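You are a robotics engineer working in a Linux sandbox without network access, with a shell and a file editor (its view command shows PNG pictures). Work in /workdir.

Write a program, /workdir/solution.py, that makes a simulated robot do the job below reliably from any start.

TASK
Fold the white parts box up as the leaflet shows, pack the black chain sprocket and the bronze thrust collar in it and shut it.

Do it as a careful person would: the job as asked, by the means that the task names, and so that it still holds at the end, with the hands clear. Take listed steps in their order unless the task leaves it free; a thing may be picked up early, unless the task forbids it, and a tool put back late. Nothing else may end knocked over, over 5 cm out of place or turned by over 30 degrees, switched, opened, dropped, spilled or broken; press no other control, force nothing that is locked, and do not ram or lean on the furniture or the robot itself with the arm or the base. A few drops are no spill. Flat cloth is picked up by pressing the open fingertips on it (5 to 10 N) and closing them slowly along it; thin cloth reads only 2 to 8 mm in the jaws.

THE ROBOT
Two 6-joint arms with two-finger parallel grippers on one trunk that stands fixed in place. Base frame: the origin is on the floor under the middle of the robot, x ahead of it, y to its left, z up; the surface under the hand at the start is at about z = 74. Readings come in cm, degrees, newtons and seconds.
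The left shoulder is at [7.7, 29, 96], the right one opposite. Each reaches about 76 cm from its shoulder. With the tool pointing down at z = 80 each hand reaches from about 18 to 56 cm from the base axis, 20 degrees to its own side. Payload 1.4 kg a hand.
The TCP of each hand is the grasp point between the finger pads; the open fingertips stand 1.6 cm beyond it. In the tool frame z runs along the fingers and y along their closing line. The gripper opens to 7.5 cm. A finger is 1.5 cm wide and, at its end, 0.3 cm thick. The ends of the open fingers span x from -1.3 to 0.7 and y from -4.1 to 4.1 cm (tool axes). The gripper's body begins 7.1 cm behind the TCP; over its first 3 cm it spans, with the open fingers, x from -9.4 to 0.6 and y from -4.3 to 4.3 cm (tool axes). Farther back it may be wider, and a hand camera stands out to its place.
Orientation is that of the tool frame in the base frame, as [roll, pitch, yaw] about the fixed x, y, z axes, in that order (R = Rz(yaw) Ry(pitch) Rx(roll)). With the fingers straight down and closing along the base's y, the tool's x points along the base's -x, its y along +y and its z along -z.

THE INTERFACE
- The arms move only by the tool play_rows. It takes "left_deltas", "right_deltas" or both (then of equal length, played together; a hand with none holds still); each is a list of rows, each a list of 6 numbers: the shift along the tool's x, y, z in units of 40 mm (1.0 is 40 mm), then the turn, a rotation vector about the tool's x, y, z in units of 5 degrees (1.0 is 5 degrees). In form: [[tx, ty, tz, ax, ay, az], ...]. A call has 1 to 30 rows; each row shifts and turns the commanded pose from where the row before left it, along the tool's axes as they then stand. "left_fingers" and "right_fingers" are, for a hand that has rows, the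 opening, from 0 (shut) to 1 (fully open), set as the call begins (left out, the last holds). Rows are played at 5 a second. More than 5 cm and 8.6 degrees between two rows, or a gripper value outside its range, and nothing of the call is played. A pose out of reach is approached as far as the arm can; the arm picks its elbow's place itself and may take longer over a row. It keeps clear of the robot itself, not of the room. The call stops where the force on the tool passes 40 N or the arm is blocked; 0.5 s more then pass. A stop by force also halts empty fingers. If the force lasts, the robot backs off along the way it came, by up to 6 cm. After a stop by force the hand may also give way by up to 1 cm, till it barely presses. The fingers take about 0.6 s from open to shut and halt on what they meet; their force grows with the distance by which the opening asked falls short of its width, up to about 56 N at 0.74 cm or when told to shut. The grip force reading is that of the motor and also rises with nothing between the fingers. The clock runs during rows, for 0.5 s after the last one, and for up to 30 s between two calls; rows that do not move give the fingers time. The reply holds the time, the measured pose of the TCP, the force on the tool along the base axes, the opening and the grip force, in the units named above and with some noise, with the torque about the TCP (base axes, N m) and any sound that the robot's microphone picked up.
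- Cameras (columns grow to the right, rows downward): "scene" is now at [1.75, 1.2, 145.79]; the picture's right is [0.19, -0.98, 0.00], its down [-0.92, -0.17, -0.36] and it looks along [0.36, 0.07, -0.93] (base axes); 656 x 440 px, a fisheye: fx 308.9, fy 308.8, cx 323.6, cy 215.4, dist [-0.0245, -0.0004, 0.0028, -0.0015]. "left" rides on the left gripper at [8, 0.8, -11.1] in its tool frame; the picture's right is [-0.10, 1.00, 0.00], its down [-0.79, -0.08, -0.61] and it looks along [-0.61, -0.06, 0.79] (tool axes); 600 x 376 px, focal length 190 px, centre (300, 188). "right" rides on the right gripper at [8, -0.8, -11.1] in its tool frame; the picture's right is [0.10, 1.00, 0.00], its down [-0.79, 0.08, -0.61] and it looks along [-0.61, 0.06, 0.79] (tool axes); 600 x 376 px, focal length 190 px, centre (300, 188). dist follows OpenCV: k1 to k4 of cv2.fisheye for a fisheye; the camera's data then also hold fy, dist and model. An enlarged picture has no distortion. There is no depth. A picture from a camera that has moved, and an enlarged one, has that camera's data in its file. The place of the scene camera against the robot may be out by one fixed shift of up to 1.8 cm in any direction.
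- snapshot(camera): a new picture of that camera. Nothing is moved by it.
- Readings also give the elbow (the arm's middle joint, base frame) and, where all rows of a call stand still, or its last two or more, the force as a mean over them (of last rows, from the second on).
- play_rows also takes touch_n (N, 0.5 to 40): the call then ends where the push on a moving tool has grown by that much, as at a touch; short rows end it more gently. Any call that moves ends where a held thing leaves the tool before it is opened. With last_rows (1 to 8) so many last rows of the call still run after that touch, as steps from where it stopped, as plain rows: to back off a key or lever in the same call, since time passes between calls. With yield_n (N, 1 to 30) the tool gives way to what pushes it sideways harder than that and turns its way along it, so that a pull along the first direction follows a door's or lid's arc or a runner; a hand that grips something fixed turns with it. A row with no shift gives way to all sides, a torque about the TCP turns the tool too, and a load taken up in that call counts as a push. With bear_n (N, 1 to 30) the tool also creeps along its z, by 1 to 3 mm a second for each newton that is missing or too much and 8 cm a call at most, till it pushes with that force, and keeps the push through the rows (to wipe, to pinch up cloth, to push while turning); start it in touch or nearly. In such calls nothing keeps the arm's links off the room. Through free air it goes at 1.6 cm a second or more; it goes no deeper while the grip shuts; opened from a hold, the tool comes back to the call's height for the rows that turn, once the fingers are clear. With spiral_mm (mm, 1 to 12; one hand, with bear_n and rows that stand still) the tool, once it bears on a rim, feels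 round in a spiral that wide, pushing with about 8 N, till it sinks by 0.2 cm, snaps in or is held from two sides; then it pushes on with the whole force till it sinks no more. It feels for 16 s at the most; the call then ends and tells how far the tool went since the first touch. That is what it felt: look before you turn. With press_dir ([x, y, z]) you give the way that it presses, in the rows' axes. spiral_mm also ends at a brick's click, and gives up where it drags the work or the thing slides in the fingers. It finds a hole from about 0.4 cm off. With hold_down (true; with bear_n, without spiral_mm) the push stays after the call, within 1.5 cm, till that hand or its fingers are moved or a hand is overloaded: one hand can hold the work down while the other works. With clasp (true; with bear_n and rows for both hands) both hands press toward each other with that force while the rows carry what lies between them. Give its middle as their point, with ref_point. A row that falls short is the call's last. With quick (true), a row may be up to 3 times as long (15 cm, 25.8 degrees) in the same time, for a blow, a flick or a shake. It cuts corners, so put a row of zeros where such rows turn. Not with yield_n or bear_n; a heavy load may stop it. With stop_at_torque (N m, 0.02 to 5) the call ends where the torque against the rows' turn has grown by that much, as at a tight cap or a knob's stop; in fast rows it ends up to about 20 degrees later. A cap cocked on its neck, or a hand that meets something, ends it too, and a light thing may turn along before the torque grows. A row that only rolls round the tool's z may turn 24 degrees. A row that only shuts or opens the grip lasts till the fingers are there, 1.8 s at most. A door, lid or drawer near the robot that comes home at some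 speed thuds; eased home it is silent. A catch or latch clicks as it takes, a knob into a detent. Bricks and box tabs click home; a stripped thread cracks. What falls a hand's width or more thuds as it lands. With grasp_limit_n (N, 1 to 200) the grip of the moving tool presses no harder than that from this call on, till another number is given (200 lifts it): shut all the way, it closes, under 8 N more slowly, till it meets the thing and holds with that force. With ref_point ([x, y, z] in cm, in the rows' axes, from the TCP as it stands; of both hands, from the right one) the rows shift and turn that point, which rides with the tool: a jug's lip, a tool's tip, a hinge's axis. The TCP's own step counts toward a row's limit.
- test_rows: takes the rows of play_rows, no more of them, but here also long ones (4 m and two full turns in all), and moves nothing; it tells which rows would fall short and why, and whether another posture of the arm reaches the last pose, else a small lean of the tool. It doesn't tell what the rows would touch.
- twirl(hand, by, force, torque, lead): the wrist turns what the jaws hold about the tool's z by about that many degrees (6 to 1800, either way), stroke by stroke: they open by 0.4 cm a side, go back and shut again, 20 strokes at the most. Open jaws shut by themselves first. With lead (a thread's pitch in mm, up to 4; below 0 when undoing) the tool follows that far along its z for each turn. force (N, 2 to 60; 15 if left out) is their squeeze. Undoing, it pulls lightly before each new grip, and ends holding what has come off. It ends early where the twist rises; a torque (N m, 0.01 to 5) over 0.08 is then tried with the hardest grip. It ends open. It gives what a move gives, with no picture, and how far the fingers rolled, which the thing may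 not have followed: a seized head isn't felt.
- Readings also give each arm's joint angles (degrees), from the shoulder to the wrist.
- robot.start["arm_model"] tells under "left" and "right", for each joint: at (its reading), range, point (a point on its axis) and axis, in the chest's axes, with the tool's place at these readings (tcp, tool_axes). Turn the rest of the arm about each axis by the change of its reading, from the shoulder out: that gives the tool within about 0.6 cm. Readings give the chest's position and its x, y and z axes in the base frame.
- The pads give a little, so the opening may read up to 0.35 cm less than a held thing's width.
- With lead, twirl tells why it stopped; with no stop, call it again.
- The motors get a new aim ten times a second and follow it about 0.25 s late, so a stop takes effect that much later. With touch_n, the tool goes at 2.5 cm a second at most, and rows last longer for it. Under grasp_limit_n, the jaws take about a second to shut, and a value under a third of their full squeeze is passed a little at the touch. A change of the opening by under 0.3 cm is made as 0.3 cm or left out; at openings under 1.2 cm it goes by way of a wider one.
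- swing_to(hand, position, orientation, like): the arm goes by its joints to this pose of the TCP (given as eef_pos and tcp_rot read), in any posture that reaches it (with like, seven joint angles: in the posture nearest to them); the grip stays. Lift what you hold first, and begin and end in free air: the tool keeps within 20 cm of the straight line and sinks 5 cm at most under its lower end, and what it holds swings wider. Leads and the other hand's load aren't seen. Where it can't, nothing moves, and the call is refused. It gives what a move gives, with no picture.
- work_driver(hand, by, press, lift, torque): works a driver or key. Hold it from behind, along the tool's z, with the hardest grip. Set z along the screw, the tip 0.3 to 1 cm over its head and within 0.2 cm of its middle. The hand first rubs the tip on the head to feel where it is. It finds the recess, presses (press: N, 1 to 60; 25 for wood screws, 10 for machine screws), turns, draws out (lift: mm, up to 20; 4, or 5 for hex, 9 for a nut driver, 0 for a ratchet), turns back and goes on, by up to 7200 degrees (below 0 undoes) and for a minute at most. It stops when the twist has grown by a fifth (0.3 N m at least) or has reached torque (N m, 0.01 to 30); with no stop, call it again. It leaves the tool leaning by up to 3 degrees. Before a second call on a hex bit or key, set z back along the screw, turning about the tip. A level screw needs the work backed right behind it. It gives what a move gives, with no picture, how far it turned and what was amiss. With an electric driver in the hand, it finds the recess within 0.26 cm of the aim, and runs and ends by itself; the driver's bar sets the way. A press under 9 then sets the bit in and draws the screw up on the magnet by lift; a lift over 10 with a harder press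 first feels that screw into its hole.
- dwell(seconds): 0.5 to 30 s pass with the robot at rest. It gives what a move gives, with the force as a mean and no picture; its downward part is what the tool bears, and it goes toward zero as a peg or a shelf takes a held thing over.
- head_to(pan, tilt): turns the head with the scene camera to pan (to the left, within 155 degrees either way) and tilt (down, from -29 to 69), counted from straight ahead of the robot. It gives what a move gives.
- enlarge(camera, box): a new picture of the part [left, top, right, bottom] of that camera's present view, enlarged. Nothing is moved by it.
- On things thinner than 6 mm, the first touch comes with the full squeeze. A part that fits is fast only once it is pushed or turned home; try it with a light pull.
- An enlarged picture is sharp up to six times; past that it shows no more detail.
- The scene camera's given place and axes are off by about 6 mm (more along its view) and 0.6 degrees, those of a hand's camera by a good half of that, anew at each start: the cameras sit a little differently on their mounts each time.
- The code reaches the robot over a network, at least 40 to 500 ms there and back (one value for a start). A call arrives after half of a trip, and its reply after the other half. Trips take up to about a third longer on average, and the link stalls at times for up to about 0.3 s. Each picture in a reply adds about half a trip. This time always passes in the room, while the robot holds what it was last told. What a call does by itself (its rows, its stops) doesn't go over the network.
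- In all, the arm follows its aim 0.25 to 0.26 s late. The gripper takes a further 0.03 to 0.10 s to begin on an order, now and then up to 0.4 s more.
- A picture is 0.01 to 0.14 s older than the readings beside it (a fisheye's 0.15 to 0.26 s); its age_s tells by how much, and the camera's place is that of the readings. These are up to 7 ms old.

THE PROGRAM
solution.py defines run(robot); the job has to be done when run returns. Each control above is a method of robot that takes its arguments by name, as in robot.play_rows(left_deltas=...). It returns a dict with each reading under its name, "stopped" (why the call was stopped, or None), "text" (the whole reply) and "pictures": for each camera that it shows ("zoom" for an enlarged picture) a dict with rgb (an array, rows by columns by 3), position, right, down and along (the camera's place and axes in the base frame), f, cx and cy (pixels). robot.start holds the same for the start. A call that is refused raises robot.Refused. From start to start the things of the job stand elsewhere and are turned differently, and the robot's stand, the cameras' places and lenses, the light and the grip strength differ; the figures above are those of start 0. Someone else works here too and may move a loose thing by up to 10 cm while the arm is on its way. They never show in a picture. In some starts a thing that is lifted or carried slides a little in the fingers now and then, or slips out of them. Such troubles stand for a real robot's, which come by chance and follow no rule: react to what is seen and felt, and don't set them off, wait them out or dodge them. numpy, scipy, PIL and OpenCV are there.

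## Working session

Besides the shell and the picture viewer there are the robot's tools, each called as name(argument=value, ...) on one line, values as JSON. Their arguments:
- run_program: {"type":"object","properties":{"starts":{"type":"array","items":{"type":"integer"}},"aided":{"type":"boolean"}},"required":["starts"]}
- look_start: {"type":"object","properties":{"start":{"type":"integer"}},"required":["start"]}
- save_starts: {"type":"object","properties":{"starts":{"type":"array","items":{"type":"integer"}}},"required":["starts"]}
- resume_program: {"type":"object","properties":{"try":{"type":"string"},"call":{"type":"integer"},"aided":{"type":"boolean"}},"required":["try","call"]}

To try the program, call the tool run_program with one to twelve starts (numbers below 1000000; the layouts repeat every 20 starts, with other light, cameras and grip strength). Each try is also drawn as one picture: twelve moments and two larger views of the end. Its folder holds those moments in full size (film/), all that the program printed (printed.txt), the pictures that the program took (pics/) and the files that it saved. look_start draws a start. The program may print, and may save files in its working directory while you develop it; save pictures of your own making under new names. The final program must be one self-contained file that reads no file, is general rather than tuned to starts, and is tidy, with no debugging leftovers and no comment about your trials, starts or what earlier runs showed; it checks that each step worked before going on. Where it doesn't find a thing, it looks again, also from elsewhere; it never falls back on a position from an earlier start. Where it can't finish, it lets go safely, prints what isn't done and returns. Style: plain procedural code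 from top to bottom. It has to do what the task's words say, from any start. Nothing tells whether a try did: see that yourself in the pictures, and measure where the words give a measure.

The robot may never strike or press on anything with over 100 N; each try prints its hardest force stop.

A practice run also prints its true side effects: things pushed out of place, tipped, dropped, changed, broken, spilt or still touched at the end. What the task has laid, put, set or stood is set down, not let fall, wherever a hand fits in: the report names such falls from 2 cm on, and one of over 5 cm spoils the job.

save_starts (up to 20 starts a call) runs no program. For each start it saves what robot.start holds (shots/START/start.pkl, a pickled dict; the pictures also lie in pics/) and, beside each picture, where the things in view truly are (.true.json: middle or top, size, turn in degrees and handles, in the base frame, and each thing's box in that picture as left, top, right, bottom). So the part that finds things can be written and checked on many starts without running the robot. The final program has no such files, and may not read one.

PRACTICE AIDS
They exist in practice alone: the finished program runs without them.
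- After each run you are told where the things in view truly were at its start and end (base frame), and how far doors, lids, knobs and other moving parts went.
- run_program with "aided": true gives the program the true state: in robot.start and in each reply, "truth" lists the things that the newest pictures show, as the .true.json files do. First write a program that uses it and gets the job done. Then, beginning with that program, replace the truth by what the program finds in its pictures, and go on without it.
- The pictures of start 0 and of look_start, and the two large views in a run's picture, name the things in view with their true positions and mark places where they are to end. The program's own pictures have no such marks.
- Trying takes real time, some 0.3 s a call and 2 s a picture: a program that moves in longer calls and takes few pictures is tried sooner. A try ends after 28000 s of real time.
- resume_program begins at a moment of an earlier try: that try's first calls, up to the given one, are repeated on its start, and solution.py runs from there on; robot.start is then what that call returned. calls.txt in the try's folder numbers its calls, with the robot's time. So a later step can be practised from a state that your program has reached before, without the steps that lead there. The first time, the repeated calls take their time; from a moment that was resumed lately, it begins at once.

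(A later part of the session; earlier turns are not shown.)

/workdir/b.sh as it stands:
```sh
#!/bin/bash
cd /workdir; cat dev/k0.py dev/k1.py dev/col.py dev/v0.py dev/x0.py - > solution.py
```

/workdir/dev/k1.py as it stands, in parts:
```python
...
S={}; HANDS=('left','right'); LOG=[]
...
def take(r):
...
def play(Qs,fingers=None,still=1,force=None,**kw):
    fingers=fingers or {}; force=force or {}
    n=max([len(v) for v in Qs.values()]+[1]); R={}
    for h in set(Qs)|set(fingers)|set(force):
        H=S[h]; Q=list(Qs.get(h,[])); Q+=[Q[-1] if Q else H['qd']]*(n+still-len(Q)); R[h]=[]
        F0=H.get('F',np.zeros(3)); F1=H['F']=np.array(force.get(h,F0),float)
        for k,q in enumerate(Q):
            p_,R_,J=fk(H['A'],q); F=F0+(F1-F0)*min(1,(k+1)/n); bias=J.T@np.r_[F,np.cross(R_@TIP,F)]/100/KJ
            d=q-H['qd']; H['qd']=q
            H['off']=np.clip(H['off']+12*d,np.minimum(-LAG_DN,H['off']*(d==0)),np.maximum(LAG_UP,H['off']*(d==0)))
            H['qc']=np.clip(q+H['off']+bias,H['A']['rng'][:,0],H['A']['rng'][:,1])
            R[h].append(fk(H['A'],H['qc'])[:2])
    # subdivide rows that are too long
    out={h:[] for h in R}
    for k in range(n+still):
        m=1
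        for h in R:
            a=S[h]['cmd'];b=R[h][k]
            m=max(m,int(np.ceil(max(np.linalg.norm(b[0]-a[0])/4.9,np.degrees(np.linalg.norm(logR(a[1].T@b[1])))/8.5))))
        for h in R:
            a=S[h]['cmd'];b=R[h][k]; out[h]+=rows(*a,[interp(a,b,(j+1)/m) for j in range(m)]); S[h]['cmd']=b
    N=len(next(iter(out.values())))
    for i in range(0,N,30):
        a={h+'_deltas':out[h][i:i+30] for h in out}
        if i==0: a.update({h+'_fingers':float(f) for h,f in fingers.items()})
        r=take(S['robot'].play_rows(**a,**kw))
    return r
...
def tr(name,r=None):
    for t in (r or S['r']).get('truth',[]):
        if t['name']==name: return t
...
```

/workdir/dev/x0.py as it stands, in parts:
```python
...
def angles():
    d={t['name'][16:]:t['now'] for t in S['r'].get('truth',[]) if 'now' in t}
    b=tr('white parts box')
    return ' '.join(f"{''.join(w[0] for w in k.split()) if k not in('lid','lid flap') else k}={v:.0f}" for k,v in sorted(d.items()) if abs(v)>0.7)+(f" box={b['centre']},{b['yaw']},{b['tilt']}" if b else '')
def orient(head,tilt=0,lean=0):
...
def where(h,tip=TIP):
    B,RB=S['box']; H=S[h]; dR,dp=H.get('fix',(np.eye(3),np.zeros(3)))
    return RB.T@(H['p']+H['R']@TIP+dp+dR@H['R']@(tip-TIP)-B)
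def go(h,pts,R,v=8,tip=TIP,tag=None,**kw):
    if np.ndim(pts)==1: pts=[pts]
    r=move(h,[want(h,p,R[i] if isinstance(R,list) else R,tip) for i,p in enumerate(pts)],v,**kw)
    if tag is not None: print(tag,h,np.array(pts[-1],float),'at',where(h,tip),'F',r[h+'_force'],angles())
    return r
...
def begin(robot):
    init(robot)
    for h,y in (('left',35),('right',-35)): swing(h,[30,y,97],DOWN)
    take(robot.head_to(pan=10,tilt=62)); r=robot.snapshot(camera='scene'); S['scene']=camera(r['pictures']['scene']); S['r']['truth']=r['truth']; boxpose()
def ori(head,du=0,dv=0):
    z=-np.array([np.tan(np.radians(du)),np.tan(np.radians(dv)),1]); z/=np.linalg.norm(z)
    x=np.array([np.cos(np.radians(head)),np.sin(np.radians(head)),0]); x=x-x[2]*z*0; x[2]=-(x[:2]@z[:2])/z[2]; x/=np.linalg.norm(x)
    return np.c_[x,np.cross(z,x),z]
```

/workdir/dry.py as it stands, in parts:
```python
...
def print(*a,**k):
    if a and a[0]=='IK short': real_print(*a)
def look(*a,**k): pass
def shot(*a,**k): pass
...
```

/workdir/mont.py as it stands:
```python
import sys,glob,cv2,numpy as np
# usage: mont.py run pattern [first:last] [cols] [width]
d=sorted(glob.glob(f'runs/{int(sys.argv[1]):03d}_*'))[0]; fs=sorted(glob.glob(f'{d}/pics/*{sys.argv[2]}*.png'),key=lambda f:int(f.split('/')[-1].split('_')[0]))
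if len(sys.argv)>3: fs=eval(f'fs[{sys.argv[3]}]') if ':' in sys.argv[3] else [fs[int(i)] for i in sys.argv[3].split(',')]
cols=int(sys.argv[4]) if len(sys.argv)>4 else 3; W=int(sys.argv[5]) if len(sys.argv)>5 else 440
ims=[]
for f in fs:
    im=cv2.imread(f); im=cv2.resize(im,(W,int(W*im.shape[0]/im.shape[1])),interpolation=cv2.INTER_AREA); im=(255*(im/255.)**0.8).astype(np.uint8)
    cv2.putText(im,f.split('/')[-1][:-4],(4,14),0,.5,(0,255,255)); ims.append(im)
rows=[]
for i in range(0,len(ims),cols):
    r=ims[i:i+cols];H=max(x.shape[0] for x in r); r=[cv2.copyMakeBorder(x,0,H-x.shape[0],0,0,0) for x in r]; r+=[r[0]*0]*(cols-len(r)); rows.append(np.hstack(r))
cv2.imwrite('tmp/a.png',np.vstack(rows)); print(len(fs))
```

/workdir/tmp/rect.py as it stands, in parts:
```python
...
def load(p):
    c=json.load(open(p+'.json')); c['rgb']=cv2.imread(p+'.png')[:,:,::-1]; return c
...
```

run_program(starts=[6], aided=true)

```text
start 6: the program ran to its end; ended at 140 s after 48 calls; force stops 0; side effects: order box is still touched; picture: runs/019_start6/film.png
truly, at the start (base frame, cm): white parts box middle [39.1, 4.6, 74.1], turned 0.0 degrees; black chain sprocket middle [34.1, -24.8, 74.8], turned -45.0 degrees; white parts box inside top [39.1, 4.8, 74.3], turned 0.0 degrees; bronze thrust collar middle [52.1, -18.4, 74.8], turned 160.0 degrees; white parts box left side middle [28.7, 4.6, 74.1], turned to -0.0 degrees (shut 90.0, open 0.0); white parts box left back ear middle [28.7, 14.9, 74.1], turned to 0.0 degrees (shut 90.0, open 0.0); white parts box back wall middle [39.1, 15.0, 74.1], turned to -0.0 degrees (shut 90.0, open 0.0); white parts box left front ear middle [28.7, -5.6, 74.1], turned to -0.0 degrees (shut 90.0, open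 0.0); white parts box front wall middle [39.1, -5.8, 74.1], turned to -0.0 degrees (shut 90.0, open 0.0); white parts box right side middle [49.5, 4.6, 74.1], turned to -0.0 degrees (shut 90.0, open 0.0); white parts box left lid wing middle [29.9, 25.3, 74.1], turned to 0.0 degrees (shut 90.0, open 0.0); white parts box wall top middle [39.1, -8.9, 74.1], turned to -0.0 degrees (shut 90.0, open 0.0); white parts box lid middle [39.2, 24.9, 74.1], turned to 0.0 degrees (shut 90.0, open 0.0); white parts box right back ear middle [49.5, 14.8, 74.1], turned to 0.0 degrees (shut 90.0, open 0.0); white parts box inner wall middle [39.1, -12.0, 74.1], turned to -0.0 degrees (shut 90.0, open 0.0); white parts box right front ear middle [49.5, -5.7, 74.1], turned to -0.0 degrees (shut 90.0, open 0.0)
truly, at the end (base frame, cm): white parts box middle [39.1, 4.5, 74.1], turned 0.0 degrees; white parts box inside top [39.1, 4.7, 74.3], turned 0.0 degrees; bronze thrust collar middle [52.1, -18.4, 74.8], turned 160.0 degrees; white parts box left side middle [28.7, 4.6, 74.2], turned to -0.0 degrees (shut 90.0, open 0.0); white parts box right side middle [49.5, 4.5, 74.1], turned to 0.0 degrees (shut 90.0, open 0.0); white parts box right back ear middle [49.5, 14.8, 74.2], turned to 0.0 degrees (shut 90.0, open 0.0); white parts box left front ear middle [28.7, -5.7, 74.2], turned to -0.0 degrees (shut 90.0, open 0.0); white parts box back wall middle [39.1, 15.0, 74.1], turned to 0.0 degrees (shut 90.0, open 0.0); white parts box left back ear middle [28.7, 14.8, 74.2], turned to 0.0 degrees (shut 90.0, open 0.0); white parts box front wall middle [39.1, -5.9, 74.2], turned to -0.0 degrees (shut 90.0, open 0.0); white parts box right front ear middle [49.5, -5.7, 74.2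], turned to -0.0 degrees (shut 90.0, open 0.0); white parts box wall top middle [39.1, -9.0, 74.2], turned to -0.0 degrees (shut 90.0, open 0.0); white parts box right lid wing middle [48.4, 25.2, 74.1], turned to 0.0 degrees (shut 90.0, open 0.0); white parts box lid middle [39.1, 24.9, 74.2], turned to -0.0 degrees (shut 90.0, open 0.0); white parts box inner wall middle [39.1, -12.0, 74.2], turned to -0.0 degrees (shut 90.0, open 0.0); box leaflet middle [64.4, 18.3, 87.3], turned -83.0 degrees
truly, parts that move: white parts box left side turns from 90 (shut) to 0 (open) degrees: -0 at the start, -0 to -0 on the way, -0 at the end; white parts box left back ear turns from 90 (shut) to 0 (open) degrees: 0 at the start, 0 to 0 on the way, 0 at the end; white parts box back wall turns from 90 (shut) to 0 (open) degrees: -0 at the start, -0 to -0 on the way, 0 at the end; white parts box left front ear turns from 90 (shut) to 0 (open) degrees: -0 at the start, -0 to -0 on the way, -0 at the end; white parts box front wall turns from 90 (shut) to 0 (open) degrees: -0 at the start, -0 to -0 on the way, -0 at the end; white parts box right side turns from 90 (shut) to 0 (open) degrees: -0 at the start, -0 to -0 on the way, 0 at the end; white parts box left lid wing turns from 90 (shut) to 0 (open) degrees: 0 at the start, 0 to 0 on the way, -0 at the end; white parts box wall top turns from 90 (shut) to 0 (open) degrees: -0 at the start, -0 to -0 on the way, -0 at the end
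[39.1, 4.6, 74.1],0.0,0
10 right [-13.07   1.     0.96] at [-11.22   0.64   1.27] F [-0.2, 0.1, -3.6]  box=[39.1, 4.6, 74.1],0.0,0
15 right [-12.96   1.     1.42] at [-10.69   0.73   1.6 ] F [0.0, 0.0, -2.8]  box=[39.1, 4.6, 74.1],0.0,0
20 right [-12.82   1.     1.88] at [-10.43   1.19   2.06] F [-1.1, -0.1, -2.9]  box=[39.1, 4.6, 74.1],0.0,0
25 right [-12.63   1.     2.32] at [-10.38   1.22   2.17] F [-0.8, 0.2, -2.8]  box=[39.1, 4.6, 74.1],0.0,0
30 right [-12.41   1.     2.75] at [-10.36   1.24   2.2 ] F [-0.3, 0.2, -3.2]  box=[39.1, 4.6, 74.1],0.0,0
off right [-14.    1.    3.5] at [-13.91   0.95   2.72] F [2.1, 5.0, -2.1]  box=[39.1, 4.6, 74.1],0.0,0
 box=[39.1, 4.6, 74.1],0.0,0
low right [-14.   -3.    0.5] at [-14.2   -3.01   0.01] F [-2.9, -1.0, 12.8]  box=[39.1, 4.6, 74.1],0.0,0
push right [-11.5  -3.    2. ] at [-11.81  -3.23   1.13] F [-1.0, -0.2, -4.1]  box=[39.1, 4.6, 74.1],0.0,0
60 right [-9.8  -3.    3.72] at [-10.12  -3.23   2.84] F [-1.3, -0.3, -2.9]  box=[39.1, 4.6, 74.1],0.0,0
back right [-11.69  -3.     1.47] at [-11.52  -2.57   1.01] F [0.7, -0.2, 2.4]  box=[39.1, 4.6, 74.1],0.0,0
later right [-11.69  -3.     1.47] at [-11.69  -2.63   0.87] F [0.2, -1.1, 2.6]  box=[39.1, 4.6, 74.1],0.0,0
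90 right [-7.65 -3.    4.3 ] at [-7.88 -3.15  3.59] F [-3.7, -3.8, 0.7]  box=[39.1, 4.6, 74.1],0.0,0
back right [-11.69  -3.     1.47] at [-11.53  -2.65   0.93] F [1.0, 0.5, 3.0]  box=[39.1, 4.6, 74.1],0.0,0
later right [-11.69  -3.     1.47] at [-11.65  -2.72   0.8 ] F [0.4, -0.4, 2.7]  box=[39.1, 4.6, 74.1],0.0,0
110 right [-6.18 -3.    4.04] at [-6.44 -3.14  3.39] F [-4.6, -3.7, 0.4]  box=[39.1, 4.6, 74.1],0.0,0
back right [-11.69  -3.     1.47] at [-11.5   -2.59   1.03] F [0.6, -0.1, 3.3]  box=[39.1, 4.6, 74.1],0.0,0
later right [-11.69  -3.     1.47] at [-11.64  -2.68   0.92] F [0.2, -1.0, 2.5]  box=[39.1, 4.6, 74.1],0.0,0
130 right [-4.89 -3.    3.29] at [-4.99 -2.99  2.76] F [-4.0, -3.0, 2.3]  box=[39.1, 4.6, 74.1],0.0,0
back right [-11.69  -3.     1.47] at [-11.54  -2.71   1.04] F [1.3, -0.4, 2.7]  box=[39.1, 4.6, 74.1],0.0,0
later right [-11.69  -3.     1.47] at [-11.66  -2.72   0.91] F [1.3, -0.2, 2.1]  box=[39.1, 4.6, 74.1],0.0,0
150 right [-3.93 -3.    2.15] at [-4.09 -3.02  1.66] F [-4.1, -2.7, 2.0]  box=[39.1, 4.6, 74.1],0.0,0
back right [-11.69  -3.     1.47] at [-11.55  -2.66   1.  ] F [1.6, 0.3, 2.0]  box=[39.1, 4.6, 74.1],0.0,0
later right [-11.69  -3.     1.47] at [-11.69  -2.72   0.86] F [0.9, -0.9, 3.2]  box=[39.1, 4.5, 74.1],0.0,0
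```

```bash
cd /workdir && head -9 runs/019_start6/printed.txt | cut -c1-150; python3 mont.py 019 'right' 1: 2 600
```

```text
 look left 129 129 [0.03 0.17 0.4 ] [-0.5   0.34  2.95]
 look left 121 121 [-0.05  0.29  0.38] [-0.51  0.56  2.99]
press left [5.  4.  0.3] at [5.15 4.04 0.45] F [0.3, 1.5, 17.8]  box=[39.1, 4.6, 74.1],0.0,0
 look right 84 94 [ 0.06 -0.26  0.01] [-0.48 -2.13  0.76]
 look right 75 84 [-0.1  -0.24  0.01] [-0.63 -2.25  1.18]
down right [-13.9   1.    0. ] at [-14.1    0.9    0.18] F [-1.7, -0.8, 9.4]  box=[39.1, 4.6, 74.1],0.0,0
in right [-13.2   1.    0. ] at [-12.95   0.63   0.25] F [-6.1, -3.3, 3.3]  box=[39.1, 4.6, 74.1],0.0,0
5 right [-13.13   1.     0.48] at [-12.86   0.68   0.38] F [-5.3, -1.9, -3.3]  box=[39.1, 4.6, 74.1],0.0,0
10 right [-13.07   1.     0.96] at [-11.22   0.64   1.27] F [-0.2, 0.1, -3.6]  box=[39.1, 4.6, 74.1],0.0,0
2
```

View /workdir/tmp/a.png

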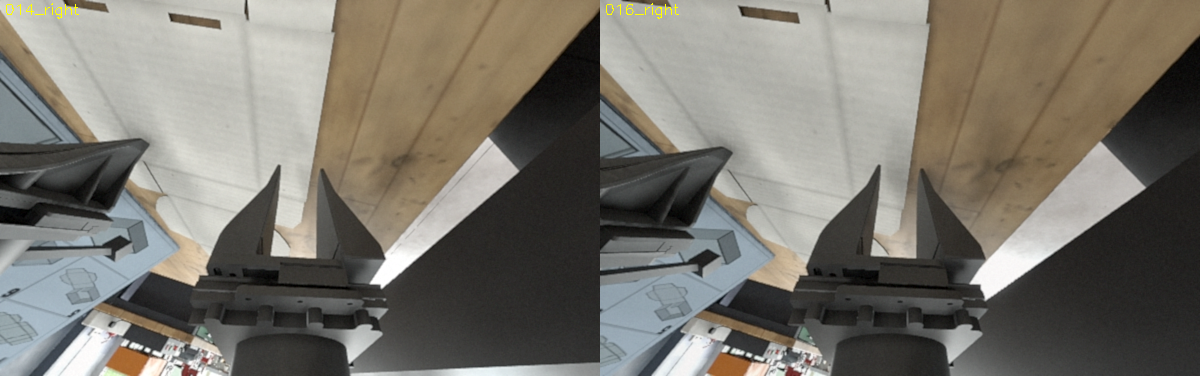

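```bash
cd /workdir && python3 - <<'EOF'
s=open('dev/x0.py').read()
s=s.replace("""print(tag,h,np.array(pts[-1],float),'at',where(h,tip),'F',r[h+'_force'],angles())""","""print(tag,h[0],np.array(pts[-1],float),'at',where(h,tip),'F',r[h+'_force'],'off',np.degrees(S[h]['qc']-S[h]['q']).round(1),angles())""")
s=s.replace("""+(f" box={b['centre']},{b['yaw']},{b['tilt']}" if b else '')""","""+(f" B{b['centre'][:2]},{b['yaw']:.0f},{b['tilt']}" if b else '')""")
open('dev/x0.py','w').write(s)
EOF
./b.sh <<'EOF'
def zoom(h,box=(270,130,390,210)): S['robot'].enlarge(camera=h,box=list(box))
def run(robot):
    begin(robot)
    RL=ori(90,20,28)
    go('left',[5,4,8],RL,fingers=0,v=15); look('left'); go('left',[5,4,2],RL); look('left')
    go('left',[5,4,0.3],RL,v=4); go('left',[5,4,0.3],RL,tag='press',F=[0,0,-14],n=4)
    op=3; RR=ori(-75,-12,-8); tip=np.array([0.6,op/2,1.6]); k=dict(tip=tip)
    go('right',[[-14,-12,4],[-14.0,-3,2.5],[-14,1,1.5]],RR,fingers=op/7.5,v=15,**k); look('right')
    go('right',[-13.9,1,1.0],RR,tag='pre',**k); look('right')
    go('right',[-13.9,1,0],RR,tag='down',v=3,F=[0,0,-3],**k)
    go('right',[-13.2,1,0],RR,tag='in',v=3,F=[5,0,-4],n=5,**k); zoom('right')
    for a in (1,3,6,10,15,20,25,30):
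        c,s=np.cos(np.radians(a)),np.sin(np.radians(a))
        go('right',[-7.65-5.5*c,1,5.5*s],RR,tag=a,v=2,F=[5*c,0,0.5],n=2,**k)
        if a in (3,10,30): zoom('right')
    go('right',[-14,1,3.5],RR,tag='off',F=[0,0,0],**k)
    RR=ori(-90,-14,-20)
    go('right',[-14,-3,3.5],RR,fingers=0,tag='side')
    go('right',[-14,-3,0.5],RR,tag='low')
    go('right',[[-13.3,-3,0.5],[-12.5,-3,1.2],[-11.5,-3,2.0]],RR,tag='push',v=3)
    if tr('white parts box left side')['now']<10: return
    arc=lambda A:[[-7.65-4.3*np.cos(np.radians(a)),-3,4.3*np.sin(np.radians(a))] for a in A]
    for b in (60,90,110,130,150):
        go('right',arc(np.linspace(30,b,5)),RR,tag=b,v=3)
        go('right',arc(np.linspace(b,20,7)),RR,tag='back',v=5)
    take(robot.dwell(seconds=20)); go('right',arc([20]),RR,tag='later')
    shot(cen=(-8,0,3))
EOF
python3 dry.py 6 | tail -5
```

```text
TIGHT line [13] arms/body/joint [ 4.39  4.91 32.2 ] {'right': array([ 65.,  40.,  96.,  27., 101., -41.])}
TIGHT line [13] arms/body/joint [ 4.06  5.09 32.2 ] {'right': array([ 65.,  39.,  96.,  28., 101., -41.])}
TIGHT line [13] arms/body/joint [ 3.72  5.31 32.2 ] {'right': array([ 64.,  39.,  95.,  29., 101., -41.])}
TIGHT line [13] arms/body/joint [ 3.39  5.58 32.2 ] {'right': array([ 64.,  38.,  95.,  30., 101., -41.])}
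dry ok
```

run_program(starts=[6], aided=true)

```text
start 6: the program crashed; ended at 20 s after 11 calls; force stops 0; side effects: order box is still touched; picture: runs/020_start6/film.png
truly, at the start (base frame, cm): white parts box middle [39.1, 4.6, 74.1], turned 0.0 degrees; black chain sprocket middle [34.1, -24.8, 74.8], turned -45.0 degrees; white parts box inside top [39.1, 4.8, 74.3], turned 0.0 degrees; bronze thrust collar middle [52.1, -18.4, 74.8], turned 160.0 degrees; white parts box left side middle [28.7, 4.6, 74.1], turned to -0.0 degrees (shut 90.0, open 0.0); white parts box left back ear middle [28.7, 14.9, 74.1], turned to 0.0 degrees (shut 90.0, open 0.0); white parts box back wall middle [39.1, 15.0, 74.1], turned to -0.0 degrees (shut 90.0, open 0.0); white parts box left front ear middle [28.7, -5.6, 74.1], turned to -0.0 degrees (shut 90.0, open 0.0); white parts box front wall middle [39.1, -5.8, 74.1], turned to -0.0 degrees (shut 90.0, open 0.0); white parts box right side middle [49.5, 4.6, 74.1], turned to -0.0 degrees (shut 90.0, open 0.0); white parts box left lid wing middle [29.9, 25.3, 74.1], turned to 0.0 degrees (shut 90.0, open 0.0); white parts box wall top middle [39.1, -8.9, 74.1], turned to -0.0 degrees (shut 90.0, open 0.0); white parts box lid middle [39.2, 24.9, 74.1], turned to 0.0 degrees (shut 90.0, open 0.0); white parts box right back ear middle [49.5, 14.8, 74.1], turned to 0.0 degrees (shut 90.0, open 0.0); white parts box inner wall middle [39.1, -12.0, 74.1], turned to -0.0 degrees (shut 90.0, open 0.0); white parts box right front ear middle [49.5, -5.7, 74.1], turned to -0.0 degrees (shut 90.0, open 0.0)
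truly, at the end (base frame, cm): white parts box middle [39.1, 4.6, 74.1], turned 0.0 degrees; white parts box inside top [39.1, 4.8, 74.3], turned 0.0 degrees; bronze thrust collar middle [52.1, -18.4, 74.8], turned 160.0 degrees; white parts box left front ear middle [28.7, -5.6, 74.2], turned to -0.0 degrees (shut 90.0, open 0.0); white parts box right side middle [49.5, 4.6, 74.1], turned to 0.0 degrees (shut 90.0, open 0.0); white parts box right back ear middle [49.5, 14.8, 74.1], turned to 0.0 degrees (shut 90.0, open 0.0); white parts box back wall middle [39.1, 15.0, 74.1], turned to 0.0 degrees (shut 90.0, open 0.0); white parts box left side middle [28.7, 4.6, 74.2], turned to -0.0 degrees (shut 90.0, open 0.0); white parts box front wall middle [39.1, -5.8, 74.2], turned to -0.0 degrees (shut 90.0, open 0.0); white parts box wall top middle [39.1, -8.9, 74.2], turned to -0.0 degrees (shut 90.0, open 0.0); white parts box right front ear middle [49.5, -5.7, 74.2], turned to -0.0 degrees (shut 90.0, open 0.0); white parts box inner wall middle [39.1, -12.0, 74.2], turned to -0.0 degrees (shut 90.0, open 0.0); white parts box right lid wing middle [48.5, 25.2, 74.1], turned to 0.0 degrees (shut 90.0, open 0.0); white parts box lid middle [39.2, 24.9, 74.2], turned to -0.0 degrees (shut 90.0, open 0.0); white parts box left back ear middle [28.7, 14.9, 74.1], turned to 0.0 degrees (shut 90.0, open 0.0); box leaflet middle [64.4, 18.3, 87.3], turned -83.0 degrees
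truly, parts that move: white parts box left side turns from 90 (shut) to 0 (open) degrees: -0 at the start, -0 to -0 on the way, -0 at the end; white parts box left back ear turns from 90 (shut) to 0 (open) degrees: 0 at the start, 0 to 0 on the way, 0 at the end; white parts box back wall turns from 90 (shut) to 0 (open) degrees: -0 at the start, -0 to -0 on the way, 0 at the end; white parts box left front ear turns from 90 (shut) to 0 (open) degrees: -0 at the start, -0 to -0 on the way, -0 at the end; white parts box front wall turns from 90 (shut) to 0 (open) degrees: -0 at the start, -0 to -0 on the way, -0 at the end; white parts box right side turns from 90 (shut) to 0 (open) degrees: -0 at the start, -0 to -0 on the way, 0 at the end; white parts box left lid wing turns from 90 (shut) to 0 (open) degrees: 0 at the start, 0 to 0 on the way, 0 at the end; white parts box wall top turns from 90 (shut) to 0 (open) degrees: -0 at the start, -0 to -0 on the way, -0 at the end
 look left 128 128 [-0.01  0.17  0.38] [-0.46  0.37  2.95]
 look left 123 123 [-0.05  0.29  0.39] [-0.52  0.61  2.99]
press l [5.  4.  0.3] at [5.33 4.01 0.44] F [3.4, 0.0, 18.8] off [ 0.5  5.7  2.6 -5.1  4.5 -0.5]  B[39.1, 4.6],0,0
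  >> right hand out of reach, approached as far as the arm can: row 20 (row 20: the arm would meet the robot's body; short by 0.8 cm and 2.0 degrees)
Traceback (most recent call last):
  File "solution.py", line 244, in run
    go('right',[[-14,-12,4],[-14.0,-3,2.5],[-14,1,1.5]],RR,fingers=op/7.5,v=15,**k); look('right')
    ~~^^^^^^^^^^^^^^^^^^^^^^^^^^^^^^^^^^^^^^^^^^^^^^^^^^^^^^^^^^^^^^^^^^^^^^^^^^^^^
  File "solution.py", line 222, in go
    r=move(h,[want(h,p,R[i] if isinstance(R,list) else R,tip) for i,p in enumerate(pts)],v,**kw)
  File "solution.py", line 101, in move
    return play({h:Q},None if fingers is None else {h:fingers},still,None if F is None else {h:S['box'][1]@np.array(F,float)},**kw)
  File "solution.py", line 97, in play
    r=take(S['robot'].play_rows(**a,**kw))
  File "solution.py", line 53, in take
    if 'out of reach' in r['text']: raise RuntimeError('short')
                                    ^^^^^^^^^^^^^^^^^^^^^^^^^^^
RuntimeError: short
```

```bash
cd /workdir && sed -n '/^def zoom/,$p' solution.py > tmp/r.py && python3 - <<'EOF'
s=open('tmp/r.py').read()
s=s.replace("RR=ori(-75,-12,-8)","RR=ori(-90,-12,-1)").replace("[-14,1,1.5]","[-14,0,1.5]").replace(",1,",",0,").replace("RR=ori(-90,-14,-20)","RR=ori(-90,-10,-25)").replace(",-3,",",-4,")
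open('tmp/r.py','w').write(s)
EOF
./b.sh < tmp/r.py; python3 dry.py 6
```

```text
TIGHT line [13] arms/body/joint [ 4.48  6.91 32.2 ] {'right': array([ 64.,  45.,  89.,  35., 105., -27.])}
TIGHT line [13] arms/body/joint [ 4.25  6.92 32.2 ] {'right': array([ 64.,  45.,  89.,  35., 105., -27.])}
TIGHT line [13] arms/body/joint [ 3.95  6.94 32.2 ] {'right': array([ 64.,  44.,  89.,  36., 105., -27.])}
TIGHT line [13] arms/body/joint [ 3.58  6.97 32.2 ] {'right': array([ 64.,  44.,  88.,  37., 104., -27.])}
TIGHT line [13] arms/body/joint [ 3.21  7.07 32.2 ] {'right': array([ 64.,  43.,  88.,  38., 104., -27.])}
TIGHT line [13] arms/body/joint [ 2.83  7.21 32.2 ] {'right': array([ 63.,  43.,  87.,  39., 104., -27.])}
TIGHT line [13] arms/body/joint [ 2.45  7.41 32.2 ] {'right': array([ 63.,  43.,  87.,  40., 104., -28.])}
TIGHT line [15] arms/body/joint [ 4.75  3.39 32.2 ] {'right': array([ 67.,  41.,  91.,  43., 102., -23.])}
dry ok
```

run_program(starts=[6], aided=true)

```text
start 6: the program ran to its end; ended at 45 s after 32 calls; force stops 0; side effects: order box is still touched; picture: runs/021_start6/film.png
truly, at the start (base frame, cm): white parts box middle [39.1, 4.6, 74.1], turned 0.0 degrees; black chain sprocket middle [34.1, -24.8, 74.8], turned -45.0 degrees; white parts box inside top [39.1, 4.8, 74.3], turned 0.0 degrees; bronze thrust collar middle [52.1, -18.4, 74.8], turned 160.0 degrees; white parts box left side middle [28.7, 4.6, 74.1], turned to -0.0 degrees (shut 90.0, open 0.0); white parts box left back ear middle [28.7, 14.9, 74.1], turned to 0.0 degrees (shut 90.0, open 0.0); white parts box back wall middle [39.1, 15.0, 74.1], turned to -0.0 degrees (shut 90.0, open 0.0); white parts box left front ear middle [28.7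, -5.6, 74.1], turned to -0.0 degrees (shut 90.0, open 0.0); white parts box front wall middle [39.1, -5.8, 74.1], turned to -0.0 degrees (shut 90.0, open 0.0); white parts box right side middle [49.5, 4.6, 74.1], turned to -0.0 degrees (shut 90.0, open 0.0); white parts box left lid wing middle [29.9, 25.3, 74.1], turned to 0.0 degrees (shut 90.0, open 0.0); white parts box wall top middle [39.1, -8.9, 74.1], turned to -0.0 degrees (shut 90.0, open 0.0); white parts box lid middle [39.2, 24.9, 74.1], turned to 0.0 degrees (shut 90.0, open 0.0); white parts box right back ear middle [49.5, 14.8, 74.1], turned to 0.0 degrees (shut 90.0, open 0.0); white parts box inner wall middle [39.1, -12.0, 74.1], turned to -0.0 degrees (shut 90.0, open 0.0); white parts box right front ear middle [49.5, -5.7, 74.1], turned to -0.0 degrees (shut 90.0, open 0.0)
truly, at the end (base frame, cm): white parts box middle [39.2, 4.6, 74.1], turned 0.0 degrees; white parts box inside top [39.2, 4.7, 74.3], turned 0.0 degrees; bronze thrust collar middle [52.1, -18.4, 74.8], turned 160.0 degrees; white parts box left side middle [28.7, 4.6, 74.2], turned to -0.0 degrees (shut 90.0, open 0.0); white parts box right side middle [49.6, 4.6, 74.1], turned to 0.0 degrees (shut 90.0, open 0.0); white parts box left front ear middle [28.7, -5.7, 74.2], turned to 0.0 degrees (shut 90.0, open 0.0); white parts box right back ear middle [49.6, 14.8, 74.2], turned to 0.0 degrees (shut 90.0, open 0.0); white parts box back wall middle [39.2, 15.0, 74.1], turned to 0.0 degrees (shut 90.0, open 0.0); white parts box front wall middle [39.1, -5.9, 74.2], turned to -0.0 degrees (shut 90.0, open 0.0); white parts box left back ear middle [28.8, 14.8, 74.2], turned to 0.0 degrees (shut 90.0, open 0.0); white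 parts box right front ear middle [49.5, -5.7, 74.2], turned to -0.0 degrees (shut 90.0, open 0.0); white parts box wall top middle [39.1, -8.9, 74.2], turned to -0.0 degrees (shut 90.0, open 0.0); white parts box right lid wing middle [48.5, 25.2, 74.1], turned to 0.0 degrees (shut 90.0, open 0.0); white parts box lid middle [39.2, 24.9, 74.2], turned to -0.0 degrees (shut 90.0, open 0.0); white parts box inner wall middle [39.1, -12.0, 74.2], turned to -0.0 degrees (shut 90.0, open 0.0); box leaflet middle [64.4, 18.3, 87.3], turned -83.0 degrees
truly, parts that move: white parts box left side turns from 90 (shut) to 0 (open) degrees: -0 at the start, -0 to 7.6 on the way, -0 at the end; white parts box left back ear turns from 90 (shut) to 0 (open) degrees: 0 at the start, 0 to 0 on the way, 0 at the end; white parts box back wall turns from 90 (shut) to 0 (open) degrees: -0 at the start, -0 to -0 on the way, 0 at the end; white parts box left front ear turns from 90 (shut) to 0 (open) degrees: -0 at the start, -0 to -0 on the way, 0 at the end; white parts box front wall turns from 90 (shut) to 0 (open) degrees: -0 at the start, -0 to -0 on the way, -0 at the end; white parts box right side turns from 90 (shut) to 0 (open) degrees: -0 at the start, -0 to -0 on the way, 0 at the end; white parts box left lid wing turns from 90 (shut) to 0 (open) degrees: 0 at the start, 0 to 0 on the way, -0 at the end; white parts box wall top turns from 90 (shut) to 0 (open) degrees: -0 at the start, -0 to -0 on the way, -0 at the end
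 look left 128 128 [-0.01  0.18  0.39] [-0.48  0.33  2.96]
 look left 122 122 [-0.05  0.3   0.4 ] [-0.53  0.63  2.96]
press l [5.  4.  0.3] at [5.3  4.01 0.45] F [1.4, 0.4, 18.2] off [ 0.4  5.8  2.5 -5.1  4.4 -0.3]  B[39.1, 4.6],0,0
 look right 80 90 [ 0.08 -0.18 -0.03] [-0.38 -2.06  0.85]
pre r [-13.9   0.    1. ] at [-14.05  -0.22   1.08] F [-2.9, -4.5, 1.1] off [-0.6  1.5 -1.1  1.  -0.9  0.9]  B[39.1, 4.6],0,0
 look right 74 84 [-0.09 -0.05 -0.1 ] [-0.43 -2.42  1.21]
down r [-13.9   0.    0. ] at [-14.16  -0.     0.08] F [-0.8, 0.2, 8.8] off [-0.6  2.4  0.8 -2.  -1.1  0.1]  B[39.1, 4.6],0,0
in r [-13.2   0.    0. ] at [-12.96  -0.16   0.07] F [-6.2, -4.8, 5.4] off [-1.4  2.1 -0.7 -2.6  3.1 -1.6]  B[39.1, 4.6],0,0
1 r [-13.15   0.     0.1 ] at [-12.94  -0.14   0.17] F [-5.3, -1.4, -0.7] off [-1.5 -0.  -1.4 -1.9  4.2 -1.9]  B[39.1, 4.6],0,0
3 r [-13.14   0.     0.29] at [-12.87  -0.1    0.27] F [-4.3, 1.7, -2.7] off [-1.4 -2.2 -1.4 -1.7  4.3 -1.9]  B[39.1, 4.6],0,0
6 r [-13.12   0.     0.57] at [-12.86  -0.1    0.31] F [-4.6, 1.7, -3.6] off [-1.4 -2.5 -1.5 -1.3  4.3 -2. ]  B[39.1, 4.6],0,0
10 r [-13.07   0.     0.96] at [-12.84  -0.12   0.48] F [-4.3, 1.5, -4.3] off [-1.4 -2.6 -1.7 -0.9  4.2 -2. ] ls=2 B[39.1, 4.6],0,0
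15 r [-12.96   0.     1.42] at [-12.81  -0.14   0.78] F [-3.9, 1.2, -3.7] off [-1.5 -2.7 -2.  -0.4  4.  -2. ] ls=5 B[39.1, 4.6],0,0
20 r [-12.82   0.     1.88] at [-12.78  -0.14   0.99] F [-4.1, 1.3, -4.2] off [-1.6 -2.8 -2.4  0.2  3.9 -2. ] ls=8 B[39.2, 4.6],0,0
25 r [-12.63   0.     2.32] at [-10.53  -0.04   2.37] F [-1.0, -0.2, -3.2] off [-0.4 -2.1 -1.5  0.9  0.8 -1.2]  B[39.2, 4.6],0,0
30 r [-12.41   0.     2.75] at [-10.5   -0.03   2.41] F [-0.3, -1.4, -2.3] off [-0.6 -2.4 -1.9  1.7  0.6 -1.4]  B[39.2, 4.6],0,0
off r [-14.    0.    3.5] at [-13.95  -0.26   2.54] F [2.9, 5.3, -1.9] off [-0.1 -3.   0.3  2.4 -1.1  0.7]  B[39.2, 4.6],0,0
side r [-14.   -4.    3.5] at [-14.03  -4.     2.79] F [0.7, 3.2, -1.7] off [-0.9 -2.8  0.   0.4 -1.5 -1.2]  B[39.2, 4.6],0,0
low r [-14.   -4.    0.5] at [-14.29  -4.23  -0.12] F [-2.4, -3.2, 13.6] off [-1.   0.4  0.3 -0.8 -1.5 -1.2]  B[39.2, 4.6],0,0
push r [-11.5  -4.    2. ] at [-11.95  -4.34   1.04] F [-0.9, 0.8, -3.9] off [-0.9 -2.7 -2.2  3.4 -1.1 -1.2]  B[39.2, 4.6],0,0
```

```bash
cd /workdir && sed -i "s/np.cross(R_@TIP,F)/np.cross(R_@H.get('at',TIP),F)/" dev/k1.py && sed -i "s/^    if np.ndim(pts)==1: pts=\[pts\]/    if np.ndim(pts)==1: pts=[pts]\n    S[h]['at']=tip/" dev/x0.py && sed -i "s/'off',np.degrees/'op',r[h+'_opening'],r[h+'_gripper_force'],'off',np.degrees/" dev/x0.py && ./b.sh <<'EOF'
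def zoom(h,box=(200,100,420,240)): S['robot'].enlarge(camera=h,box=list(box))
def run(robot):
    begin(robot); h='right'
    inner=lambda op:np.array([0.05,-op/2,1.6])
    R=ori(-90,-3,0); P=[-6.7,0,0.3]
    go(h,[[-6.7,-12,6],[-6.7,0,4]],R,fingers=1,v=15,tip=inner(7.5)); look(h)
    go(h,[-6.7,0,1.3],R,tip=inner(7.5)); look(h)
    go(h,P,R,tag='down',v=3,F=[0,0,-6],tip=inner(7.5),n=3)
    go(h,P,R,tag='close',v=3,F=[0,0,-10],tip=inner(6.4),n=3,fingers=6.4/7.5); zoom(h)
    go(h,P,R,tag='press',F=[0,0,-22],tip=inner(6.4),n=3)
    go(h,P,R,tag='squeeze',tip=inner(6.4),n=5,fingers=0,grasp_limit_n=10); zoom(h)
    for a in (3,10,20,30,40):
        go(h,P,ori(-90,a,0),tag=a,tip=inner(6.3),w=3)
        if a in (10,40): zoom(h)
    go(h,P,ori(-90,40,0),tag='open',tip=inner(7.5),fingers=1,F=[0,0,-8],n=3,grasp_limit_n=200)
    go(h,[-6.7,0,6],ori(-90,20,0),tag='up',tip=inner(7.5),F=[0,0,0])
    take(robot.dwell(seconds=20)); go(h,[-6.7,0,6],ori(-90,20,0),tag='later',tip=inner(7.5))
EOF
python3 dry.py 6
```

```text
IK short right 4.04 [ 49.97  86.21  15.15  88.    67.49 -44.11]
IK short right 1.45 [ 49.6   92.4    2.56  88.    66.52 -44.64]
IK short right 0.93 [ 49.23  92.71   2.56  88.    65.59 -45.61]
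IK short right 2.46 [ 48.87  92.75   2.56  88.    64.71 -46.42]
IK short right 3.95 [ 48.52  92.81   2.56  88.    63.88 -47.26]
IK short right 5.36 [ 48.19  92.87   2.56  88.    63.1  -48.14]
IK short right 6.71 [ 47.86  92.93   2.56  88.    62.36 -49.05]
IK short right 8.04 [ 47.55  92.98   2.56  88.    61.68 -49.99]
IK short right 3.27 [ 47.62  86.14  16.16  86.37  61.67 -49.91]
IK short right 4.87 [ 47.7   81.66  24.92  84.11  61.65 -49.83]
IK short right 7.24 [ 47.77  81.57  24.92  84.08  61.61 -49.76]
IK short right 9.62 [ 47.85  81.48  24.92  84.06  61.56 -49.69]
IK short right 11.99 [ 47.92  81.38  24.92  84.05  61.5  -49.63]
dry ok
```

run_program(starts=[6], aided=true)

```text
start 6: the program ran to its end; ended at 62 s after 25 calls; force stops 0; side effects: none; picture: runs/022_start6/film.png
truly, at the start (base frame, cm): white parts box middle [39.1, 4.6, 74.1], turned 0.0 degrees; black chain sprocket middle [34.1, -24.8, 74.8], turned -45.0 degrees; white parts box inside top [39.1, 4.8, 74.3], turned 0.0 degrees; bronze thrust collar middle [52.1, -18.4, 74.8], turned 160.0 degrees; white parts box left side middle [28.7, 4.6, 74.1], turned to -0.0 degrees (shut 90.0, open 0.0); white parts box left back ear middle [28.7, 14.9, 74.1], turned to 0.0 degrees (shut 90.0, open 0.0); white parts box back wall middle [39.1, 15.0, 74.1], turned to -0.0 degrees (shut 90.0, open 0.0); white parts box left front ear middle [28.7, -5.6, 74.1], turned to -0.0 degrees (shut 90.0, open 0.0); white parts box front wall middle [39.1, -5.8, 74.1], turned to -0.0 degrees (shut 90.0, open 0.0); white parts box right side middle [49.5, 4.6, 74.1], turned to -0.0 degrees (shut 90.0, open 0.0); white parts box left lid wing middle [29.9, 25.3, 74.1],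 turned to 0.0 degrees (shut 90.0, open 0.0); white parts box wall top middle [39.1, -8.9, 74.1], turned to -0.0 degrees (shut 90.0, open 0.0); white parts box lid middle [39.2, 24.9, 74.1], turned to 0.0 degrees (shut 90.0, open 0.0); white parts box right back ear middle [49.5, 14.8, 74.1], turned to 0.0 degrees (shut 90.0, open 0.0); white parts box inner wall middle [39.1, -12.0, 74.1], turned to -0.0 degrees (shut 90.0, open 0.0); white parts box right front ear middle [49.5, -5.7, 74.1], turned to -0.0 degrees (shut 90.0, open 0.0)
truly, at the end (base frame, cm): white parts box middle [39.6, 5.3, 74.2], turned 0.0 degrees; black chain sprocket middle [34.1, -24.8, 74.8], turned -45.0 degrees; white parts box inside top [39.6, 5.5, 74.3], turned 0.0 degrees; bronze thrust collar middle [52.1, -18.4, 74.8], turned 160.0 degrees; white parts box left side middle [29.2, 5.3, 74.5], turned to 7.0 degrees (shut 90.0, open 0.0); white parts box left front ear middle [29.3, -5.0, 74.5], turned to 0.0 degrees (shut 90.0, open 0.0); white parts box left back ear middle [29.2, 15.5, 74.5], turned to 0.0 degrees (shut 90.0, open 0.0); white parts box front wall middle [39.7, -5.1, 74.2], turned to 0.0 degrees (shut 90.0, open 0.0); white parts box back wall middle [39.6, 15.7, 74.2], turned to -0.0 degrees (shut 90.0, open 0.0); white parts box wall top middle [39.7, -8.2, 74.2], turned to -0.0 degrees (shut 90.0, open 0.0); white parts box inner wall middle [39.7, -11.3, 74.2], turned to -0.0 degrees (shut 90.0, open 0.0); white parts box right side middle [50.1, 5.3, 74.2], turned to 0.0 degrees (shut 90.0, open 0.0); white parts box left lid wing middle [30.3, 25.9, 74.2], turned to 0.0 degrees (shut 90.0, open 0.0); white parts box right front ear middle [50.1, -4.9,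 74.2], turned to 0.0 degrees (shut 90.0, open 0.0); white parts box lid middle [39.6, 25.6, 74.1], turned to 0.0 degrees (shut 90.0, open 0.0); white parts box lid flap middle [39.6, 35.0, 74.2], turned to 0.0 degrees (shut 90.0, open 0.0)
truly, parts that move: white parts box left side turns from 90 (shut) to 0 (open) degrees: -0 at the start, -0 to 25 on the way, 7 at the end; white parts box left back ear turns from 90 (shut) to 0 (open) degrees: 0 at the start, 0 to 0 on the way, 0 at the end; white parts box back wall turns from 90 (shut) to 0 (open) degrees: -0 at the start, -0 to -0 on the way, -0 at the end; white parts box left front ear turns from 90 (shut) to 0 (open) degrees: -0 at the start, -0 to -0 on the way, 0 at the end; white parts box front wall turns from 90 (shut) to 0 (open) degrees: -0 at the start, -0 to 0.1 on the way, 0 at the end; white parts box right side turns from 90 (shut) to 0 (open) degrees: -0 at the start, -0 to -0 on the way, 0 at the end; white parts box left lid wing turns from 90 (shut) to 0 (open) degrees: 0 at the start, 0 to 0 on the way, 0 at the end; white parts box wall top turns from 90 (shut) to 0 (open) degrees: -0 at the start, -0 to -0 on the way, -0 at the end
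[ 0.11 -0.08 -0.17] [-0.25 -2.36  0.94]
 look right 59 59 [-0.07 -0.19 -0.24] [-0.59 -2.72  1.36]
down r [-6.7  0.   0.3] at [-7.11  0.01  0.24] F [-4.2, -5.0, 8.3] op 7.5 0.0 off [-0.9  3.1 -0.  -2.5 -2.4  0.6]  B[39.1, 4.6],0,0
close r [-6.7  0.   0.3] at [-7.38  0.02  0.19] F [-3.0, -1.5, 11.6] op 6.38 0.1 off [-1.   4.2  0.6 -0.3 -3.1 -1.5]  B[39.0, 4.6],0,0
press r [-6.7  0.   0.3] at [-7.47 -0.03  0.04] F [-4.0, -2.5, 22.8] op 6.38 0.0 off [-1.   7.5  2.3 -1.8 -6.2 -1.2]  B[39.0, 4.6],0,0
squeeze r [-6.7  0.   0.3] at [-7.31 -0.04  0.05] F [-4.2, -1.1, 22.9] op 6.05 11.5 off [-0.8  7.3  2.8 -2.2 -6.2 -1. ]  B[38.9, 4.6],0,0
3 r [-6.7  0.   0.3] at [-7.34 -0.04  0.09] F [-4.5, -1.7, 23.2] op 6.02 9.9 off [-1.2  7.6  2.1 -3.2 -5.  -2. ] ls=6 B[39.0, 4.6],0,0
10 r [-6.7  0.   0.3] at [-7.25  0.01  0.18] F [-4.1, -2.6, 23.6] op 5.99 8.2 off [-1.1  7.9  1.7 -4.9 -2.7 -2.6] ls=14 B[39.0, 4.6],0,0
20 r [-6.7  0.   0.3] at [-7.17  0.05  0.28] F [-6.0, -4.1, 23.1] op 5.91 9.6 off [-1.   8.3  0.7 -7.8  0.1 -3.7] ls=25 B[39.0, 4.6],0,0
IK short right 5.55 [ 49.68  87.2   12.4   88.    66.62 -43.2 ]
IK short right 7.21 [ 49.04  76.96  34.29  81.56  65.04 -44.58]
30 r [-6.7  0.   0.3] at [-4.84  0.52 -0.88] F [0.4, -2.3, 17.2] op 0.0 23.8 off [  0.1   5.6   2.4 -10.9   0.8  -2.8] ls=7 B[38.7, 4.7],-1,0
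IK short right 2.78 [ 48.61  85.57  17.09  88.    63.95 -45.53]
IK short right 2.21 [ 48.19  88.33  12.18  88.    62.91 -46.53]
IK short right 4.42 [ 47.79  88.42  12.18  88.    61.92 -47.53]
IK short right 5.78 [ 47.41  88.57  12.18  88.    60.99 -48.56]
IK short right 7.03 [ 47.05  88.73  12.18  88.    60.13 -49.63]
IK short right 8.25 [ 46.71  88.89  12.18  88.    59.32 -50.72]
40 r [-6.7  0.   0.3] at [-5.02  0.45 -1.24] F [2.7, 0.8, 26.2] op 0.0 23.5 off [ 0.3 10.5 -1.7 -4.2  4.  -5.5] ls=7 B[38.7, 4.7],-1,0
IK short right 5.01 [ 46.8   82.26  24.92  85.34  59.3  -50.65]
IK short right 7.47 [ 46.89  82.06  24.92  84.02  59.26 -50.59]
IK short right 9.94 [ 46.98  81.81  24.92  83.5   59.22 -50.54]
IK short right 12.42 [ 47.08  81.54  24.92  83.21  59.16 -50.49]
open r [-6.7  0.   0.3] at [-7.08  0.89  0.77] F [-5.1, -5.9, 11.7] op 7.42 0.0 off [ 0.3  1.5  1.8 -8.3  3.  -4.4] ls=7 B[39.1, 5.0],-1,0
up r [-6.7  0.   6. ] at [-6.71 -0.13  5.82] F [7.2, 7.1, 0.0] op 7.5 0.1 off [ 0.6 -2.2  1.2  1.   0.9  1. ] ls=7 B[39.6, 5.3],0,0
later r [-6.7  0.   6. ] at [-7.   -0.22  5.88] F [4.1, 4.6, -0.9] op 7.5 0.1 off [ 0.3 -1.8  0.4  1.   0.8  0.8] ls=7 B[39.6, 5.3],0,0
```

```bash
cd /workdir
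python3 - <<'EOF'
import json
for n in range(20):
    T={}
    for c in ['scene','left','right']:
        for t in json.load(open(f'shots/{n}/pics/000_{c}.true.json'))['things']: T[t['name']]=t
    f=lambda k:(T[k]['centre'][:2],T[k].get('yaw')) if k in T else None
    print(n,'box',f('white parts box'),'spr',f('black chain sprocket'),'col',f('bronze thrust collar'),'leaf',f('box leaflet'),[ (k,T[k].get('centre')) for k in T if not k.startswith(('white','black chain','bronze th','box leaf'))])
print(T['box leaflet'] if 'box leaflet' in T else '', T['black chain sprocket'],T['white parts box lid'])
EOF
python3 - <<'EOF'
import pickle
st=pickle.load(open('/workdir/shots/0/start.pkl','rb')); m=st['arm_model']['right']
for k in m: print(k,m[k])
EOF
```

```text
0 box ([39.0, 14.9], 6.0) spr ([40.5, -20.7], -58.0) col ([61.5, -8.5], -108.0) leaf None []
1 box ([43.1, 10.2], 0.0) spr ([53.2, -16.7], -79.0) col ([38.2, -13.8], 54.0) leaf None []
2 box ([40.1, 18.2], 12.0) spr ([61.0, -10.1], -148.0) col ([41.4, -17.6], 171.0) leaf None []
3 box ([38.8, 12.5], 9.0) spr ([24.8, -1.0], -110.0) col ([42.0, -20.7], -63.0) leaf None []
4 box ([31.2, 20.8], -15.0) spr ([46.9, -11.2], -50.0) col ([56.2, 1.5], -129.0) leaf None []
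5 box ([38.7, 28.8], 0.0) spr ([41.0, 1.5], -163.0) col ([30.7, -0.3], 179.0) leaf None []
6 box ([39.1, 4.6], 0.0) spr ([34.1, -24.8], -45.0) col ([52.1, -18.4], 160.0) leaf None []
7 box ([43.4, 20.4], 14.0) spr ([38.4, -17.7], -134.0) col ([50.3, -17.9], -113.0) leaf None []
8 box ([30.0, 4.0], 19.0) spr ([55.1, -3.4], -4.0) col ([24.6, -20.1], 82.0) leaf None []
9 box ([32.4, 17.6], 30.0) spr ([61.4, -4.3], 59.0) col ([49.8, -3.9], 116.0) leaf None []
10 box ([40.4, 20.8], 7.0) spr ([46.7, -24.2], 79.0) col ([60.4, -11.3], -62.0) leaf None []
11 box ([28.4, 18.3], -17.0) spr ([36.8, -6.4], 119.0) col ([27.3, -12.2], -147.0) leaf None []
12 box ([40.9, 16.2], -27.0) spr ([37.1, -7.8], 108.0) col ([54.0, -16.6], -32.0) leaf None []
13 box ([39.6, 19.6], -4.0) spr ([48.2, -5.5], -56.0) col ([44.9, -15.3], 146.0) leaf None []
14 box ([32.9, 12.2], -37.0) spr ([24.3, -14.6], -173.0) col ([48.2, -5.2], 149.0) leaf None []
15 box ([31.9, 14.1], 25.0) spr ([29.7, -11.8], -180.0) col ([47.4, -9.5], 122.0) leaf None []
16 box ([41.6, 17.3], 23.0) spr ([39.6, -10.8], 36.0) col ([55.8, -18.2], 134.0) leaf None []
17 box ([30.7, 15.1], -17.0) spr ([26.0, -8.8], 90.0) col ([57.7, -8.1], 108.0) leaf None []
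18 box ([28.8, 29.9], -160.0) spr ([38.2, -8.7], 78.0) col ([50.9, -7.2], -3.0) leaf None []
19 box ([33.8, 5.4], -4.0) spr ([60.6, -13.6], 154.0) col ([48.9, -15.0], 38.0) leaf None []
 {'name': 'black chain sprocket', 'centre': [60.6, -13.6, 74.8], 'size': [5.4, 5.4, 1.6], 'yaw': 154.0, 'tilt': 0, 'foot_top_z': [74.0, 75.6], 'box': [308, 194, 328, 208]} {'name': 'white parts box lid', 'centre': [35.3, 25.6, 74.1], 'moves': 'turns', 'axis': [1.0, -0.07, 0.0], 'pivot': [34.8, 18.5, 74.1], 'now': 0.0, 'shut_open': [90.0, 0.0], 'box': [476, 74, 600, 159]}
at [33.3, 19.15, 0.0, 88.86, 71.31, 89.01, 32.26]
range [[-148.0, 173.0], [-88.0, 118.0], [0.0, 0.0], [2.0, 175.0], [-88.0, 88.0], [2.0, 178.0], [-118.0, 118.0]]
point [[6.0, -30.0, -4.09], [7.67, -28.9, 0.0], [7.67, -28.9, 0.0], [14.91, -24.15, 24.94], [35.93, -10.34, 23.07], [39.31, -8.12, 15.72], [36.01, -10.22, 12.14]]
axis [[0.0, 0.0, 1.0], [-0.549, 0.8358, 0.0], [0.0, 0.0, 0.0], [-0.549, 0.8358, 0.0], [-0.549, 0.8358, 0.0], [-0.8358, -0.5489, -0.0119], [0.0005, 0.0209, -0.9998]]
slides [False, False, False, False, False, False, False]
tcp [31.62, -10.02, -0.96]
tool_axes [[-0.9998, -0.0181, -0.0009], [-0.0181, 0.9996, 0.0209], [0.0005, 0.0209, -0.9998]]
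```

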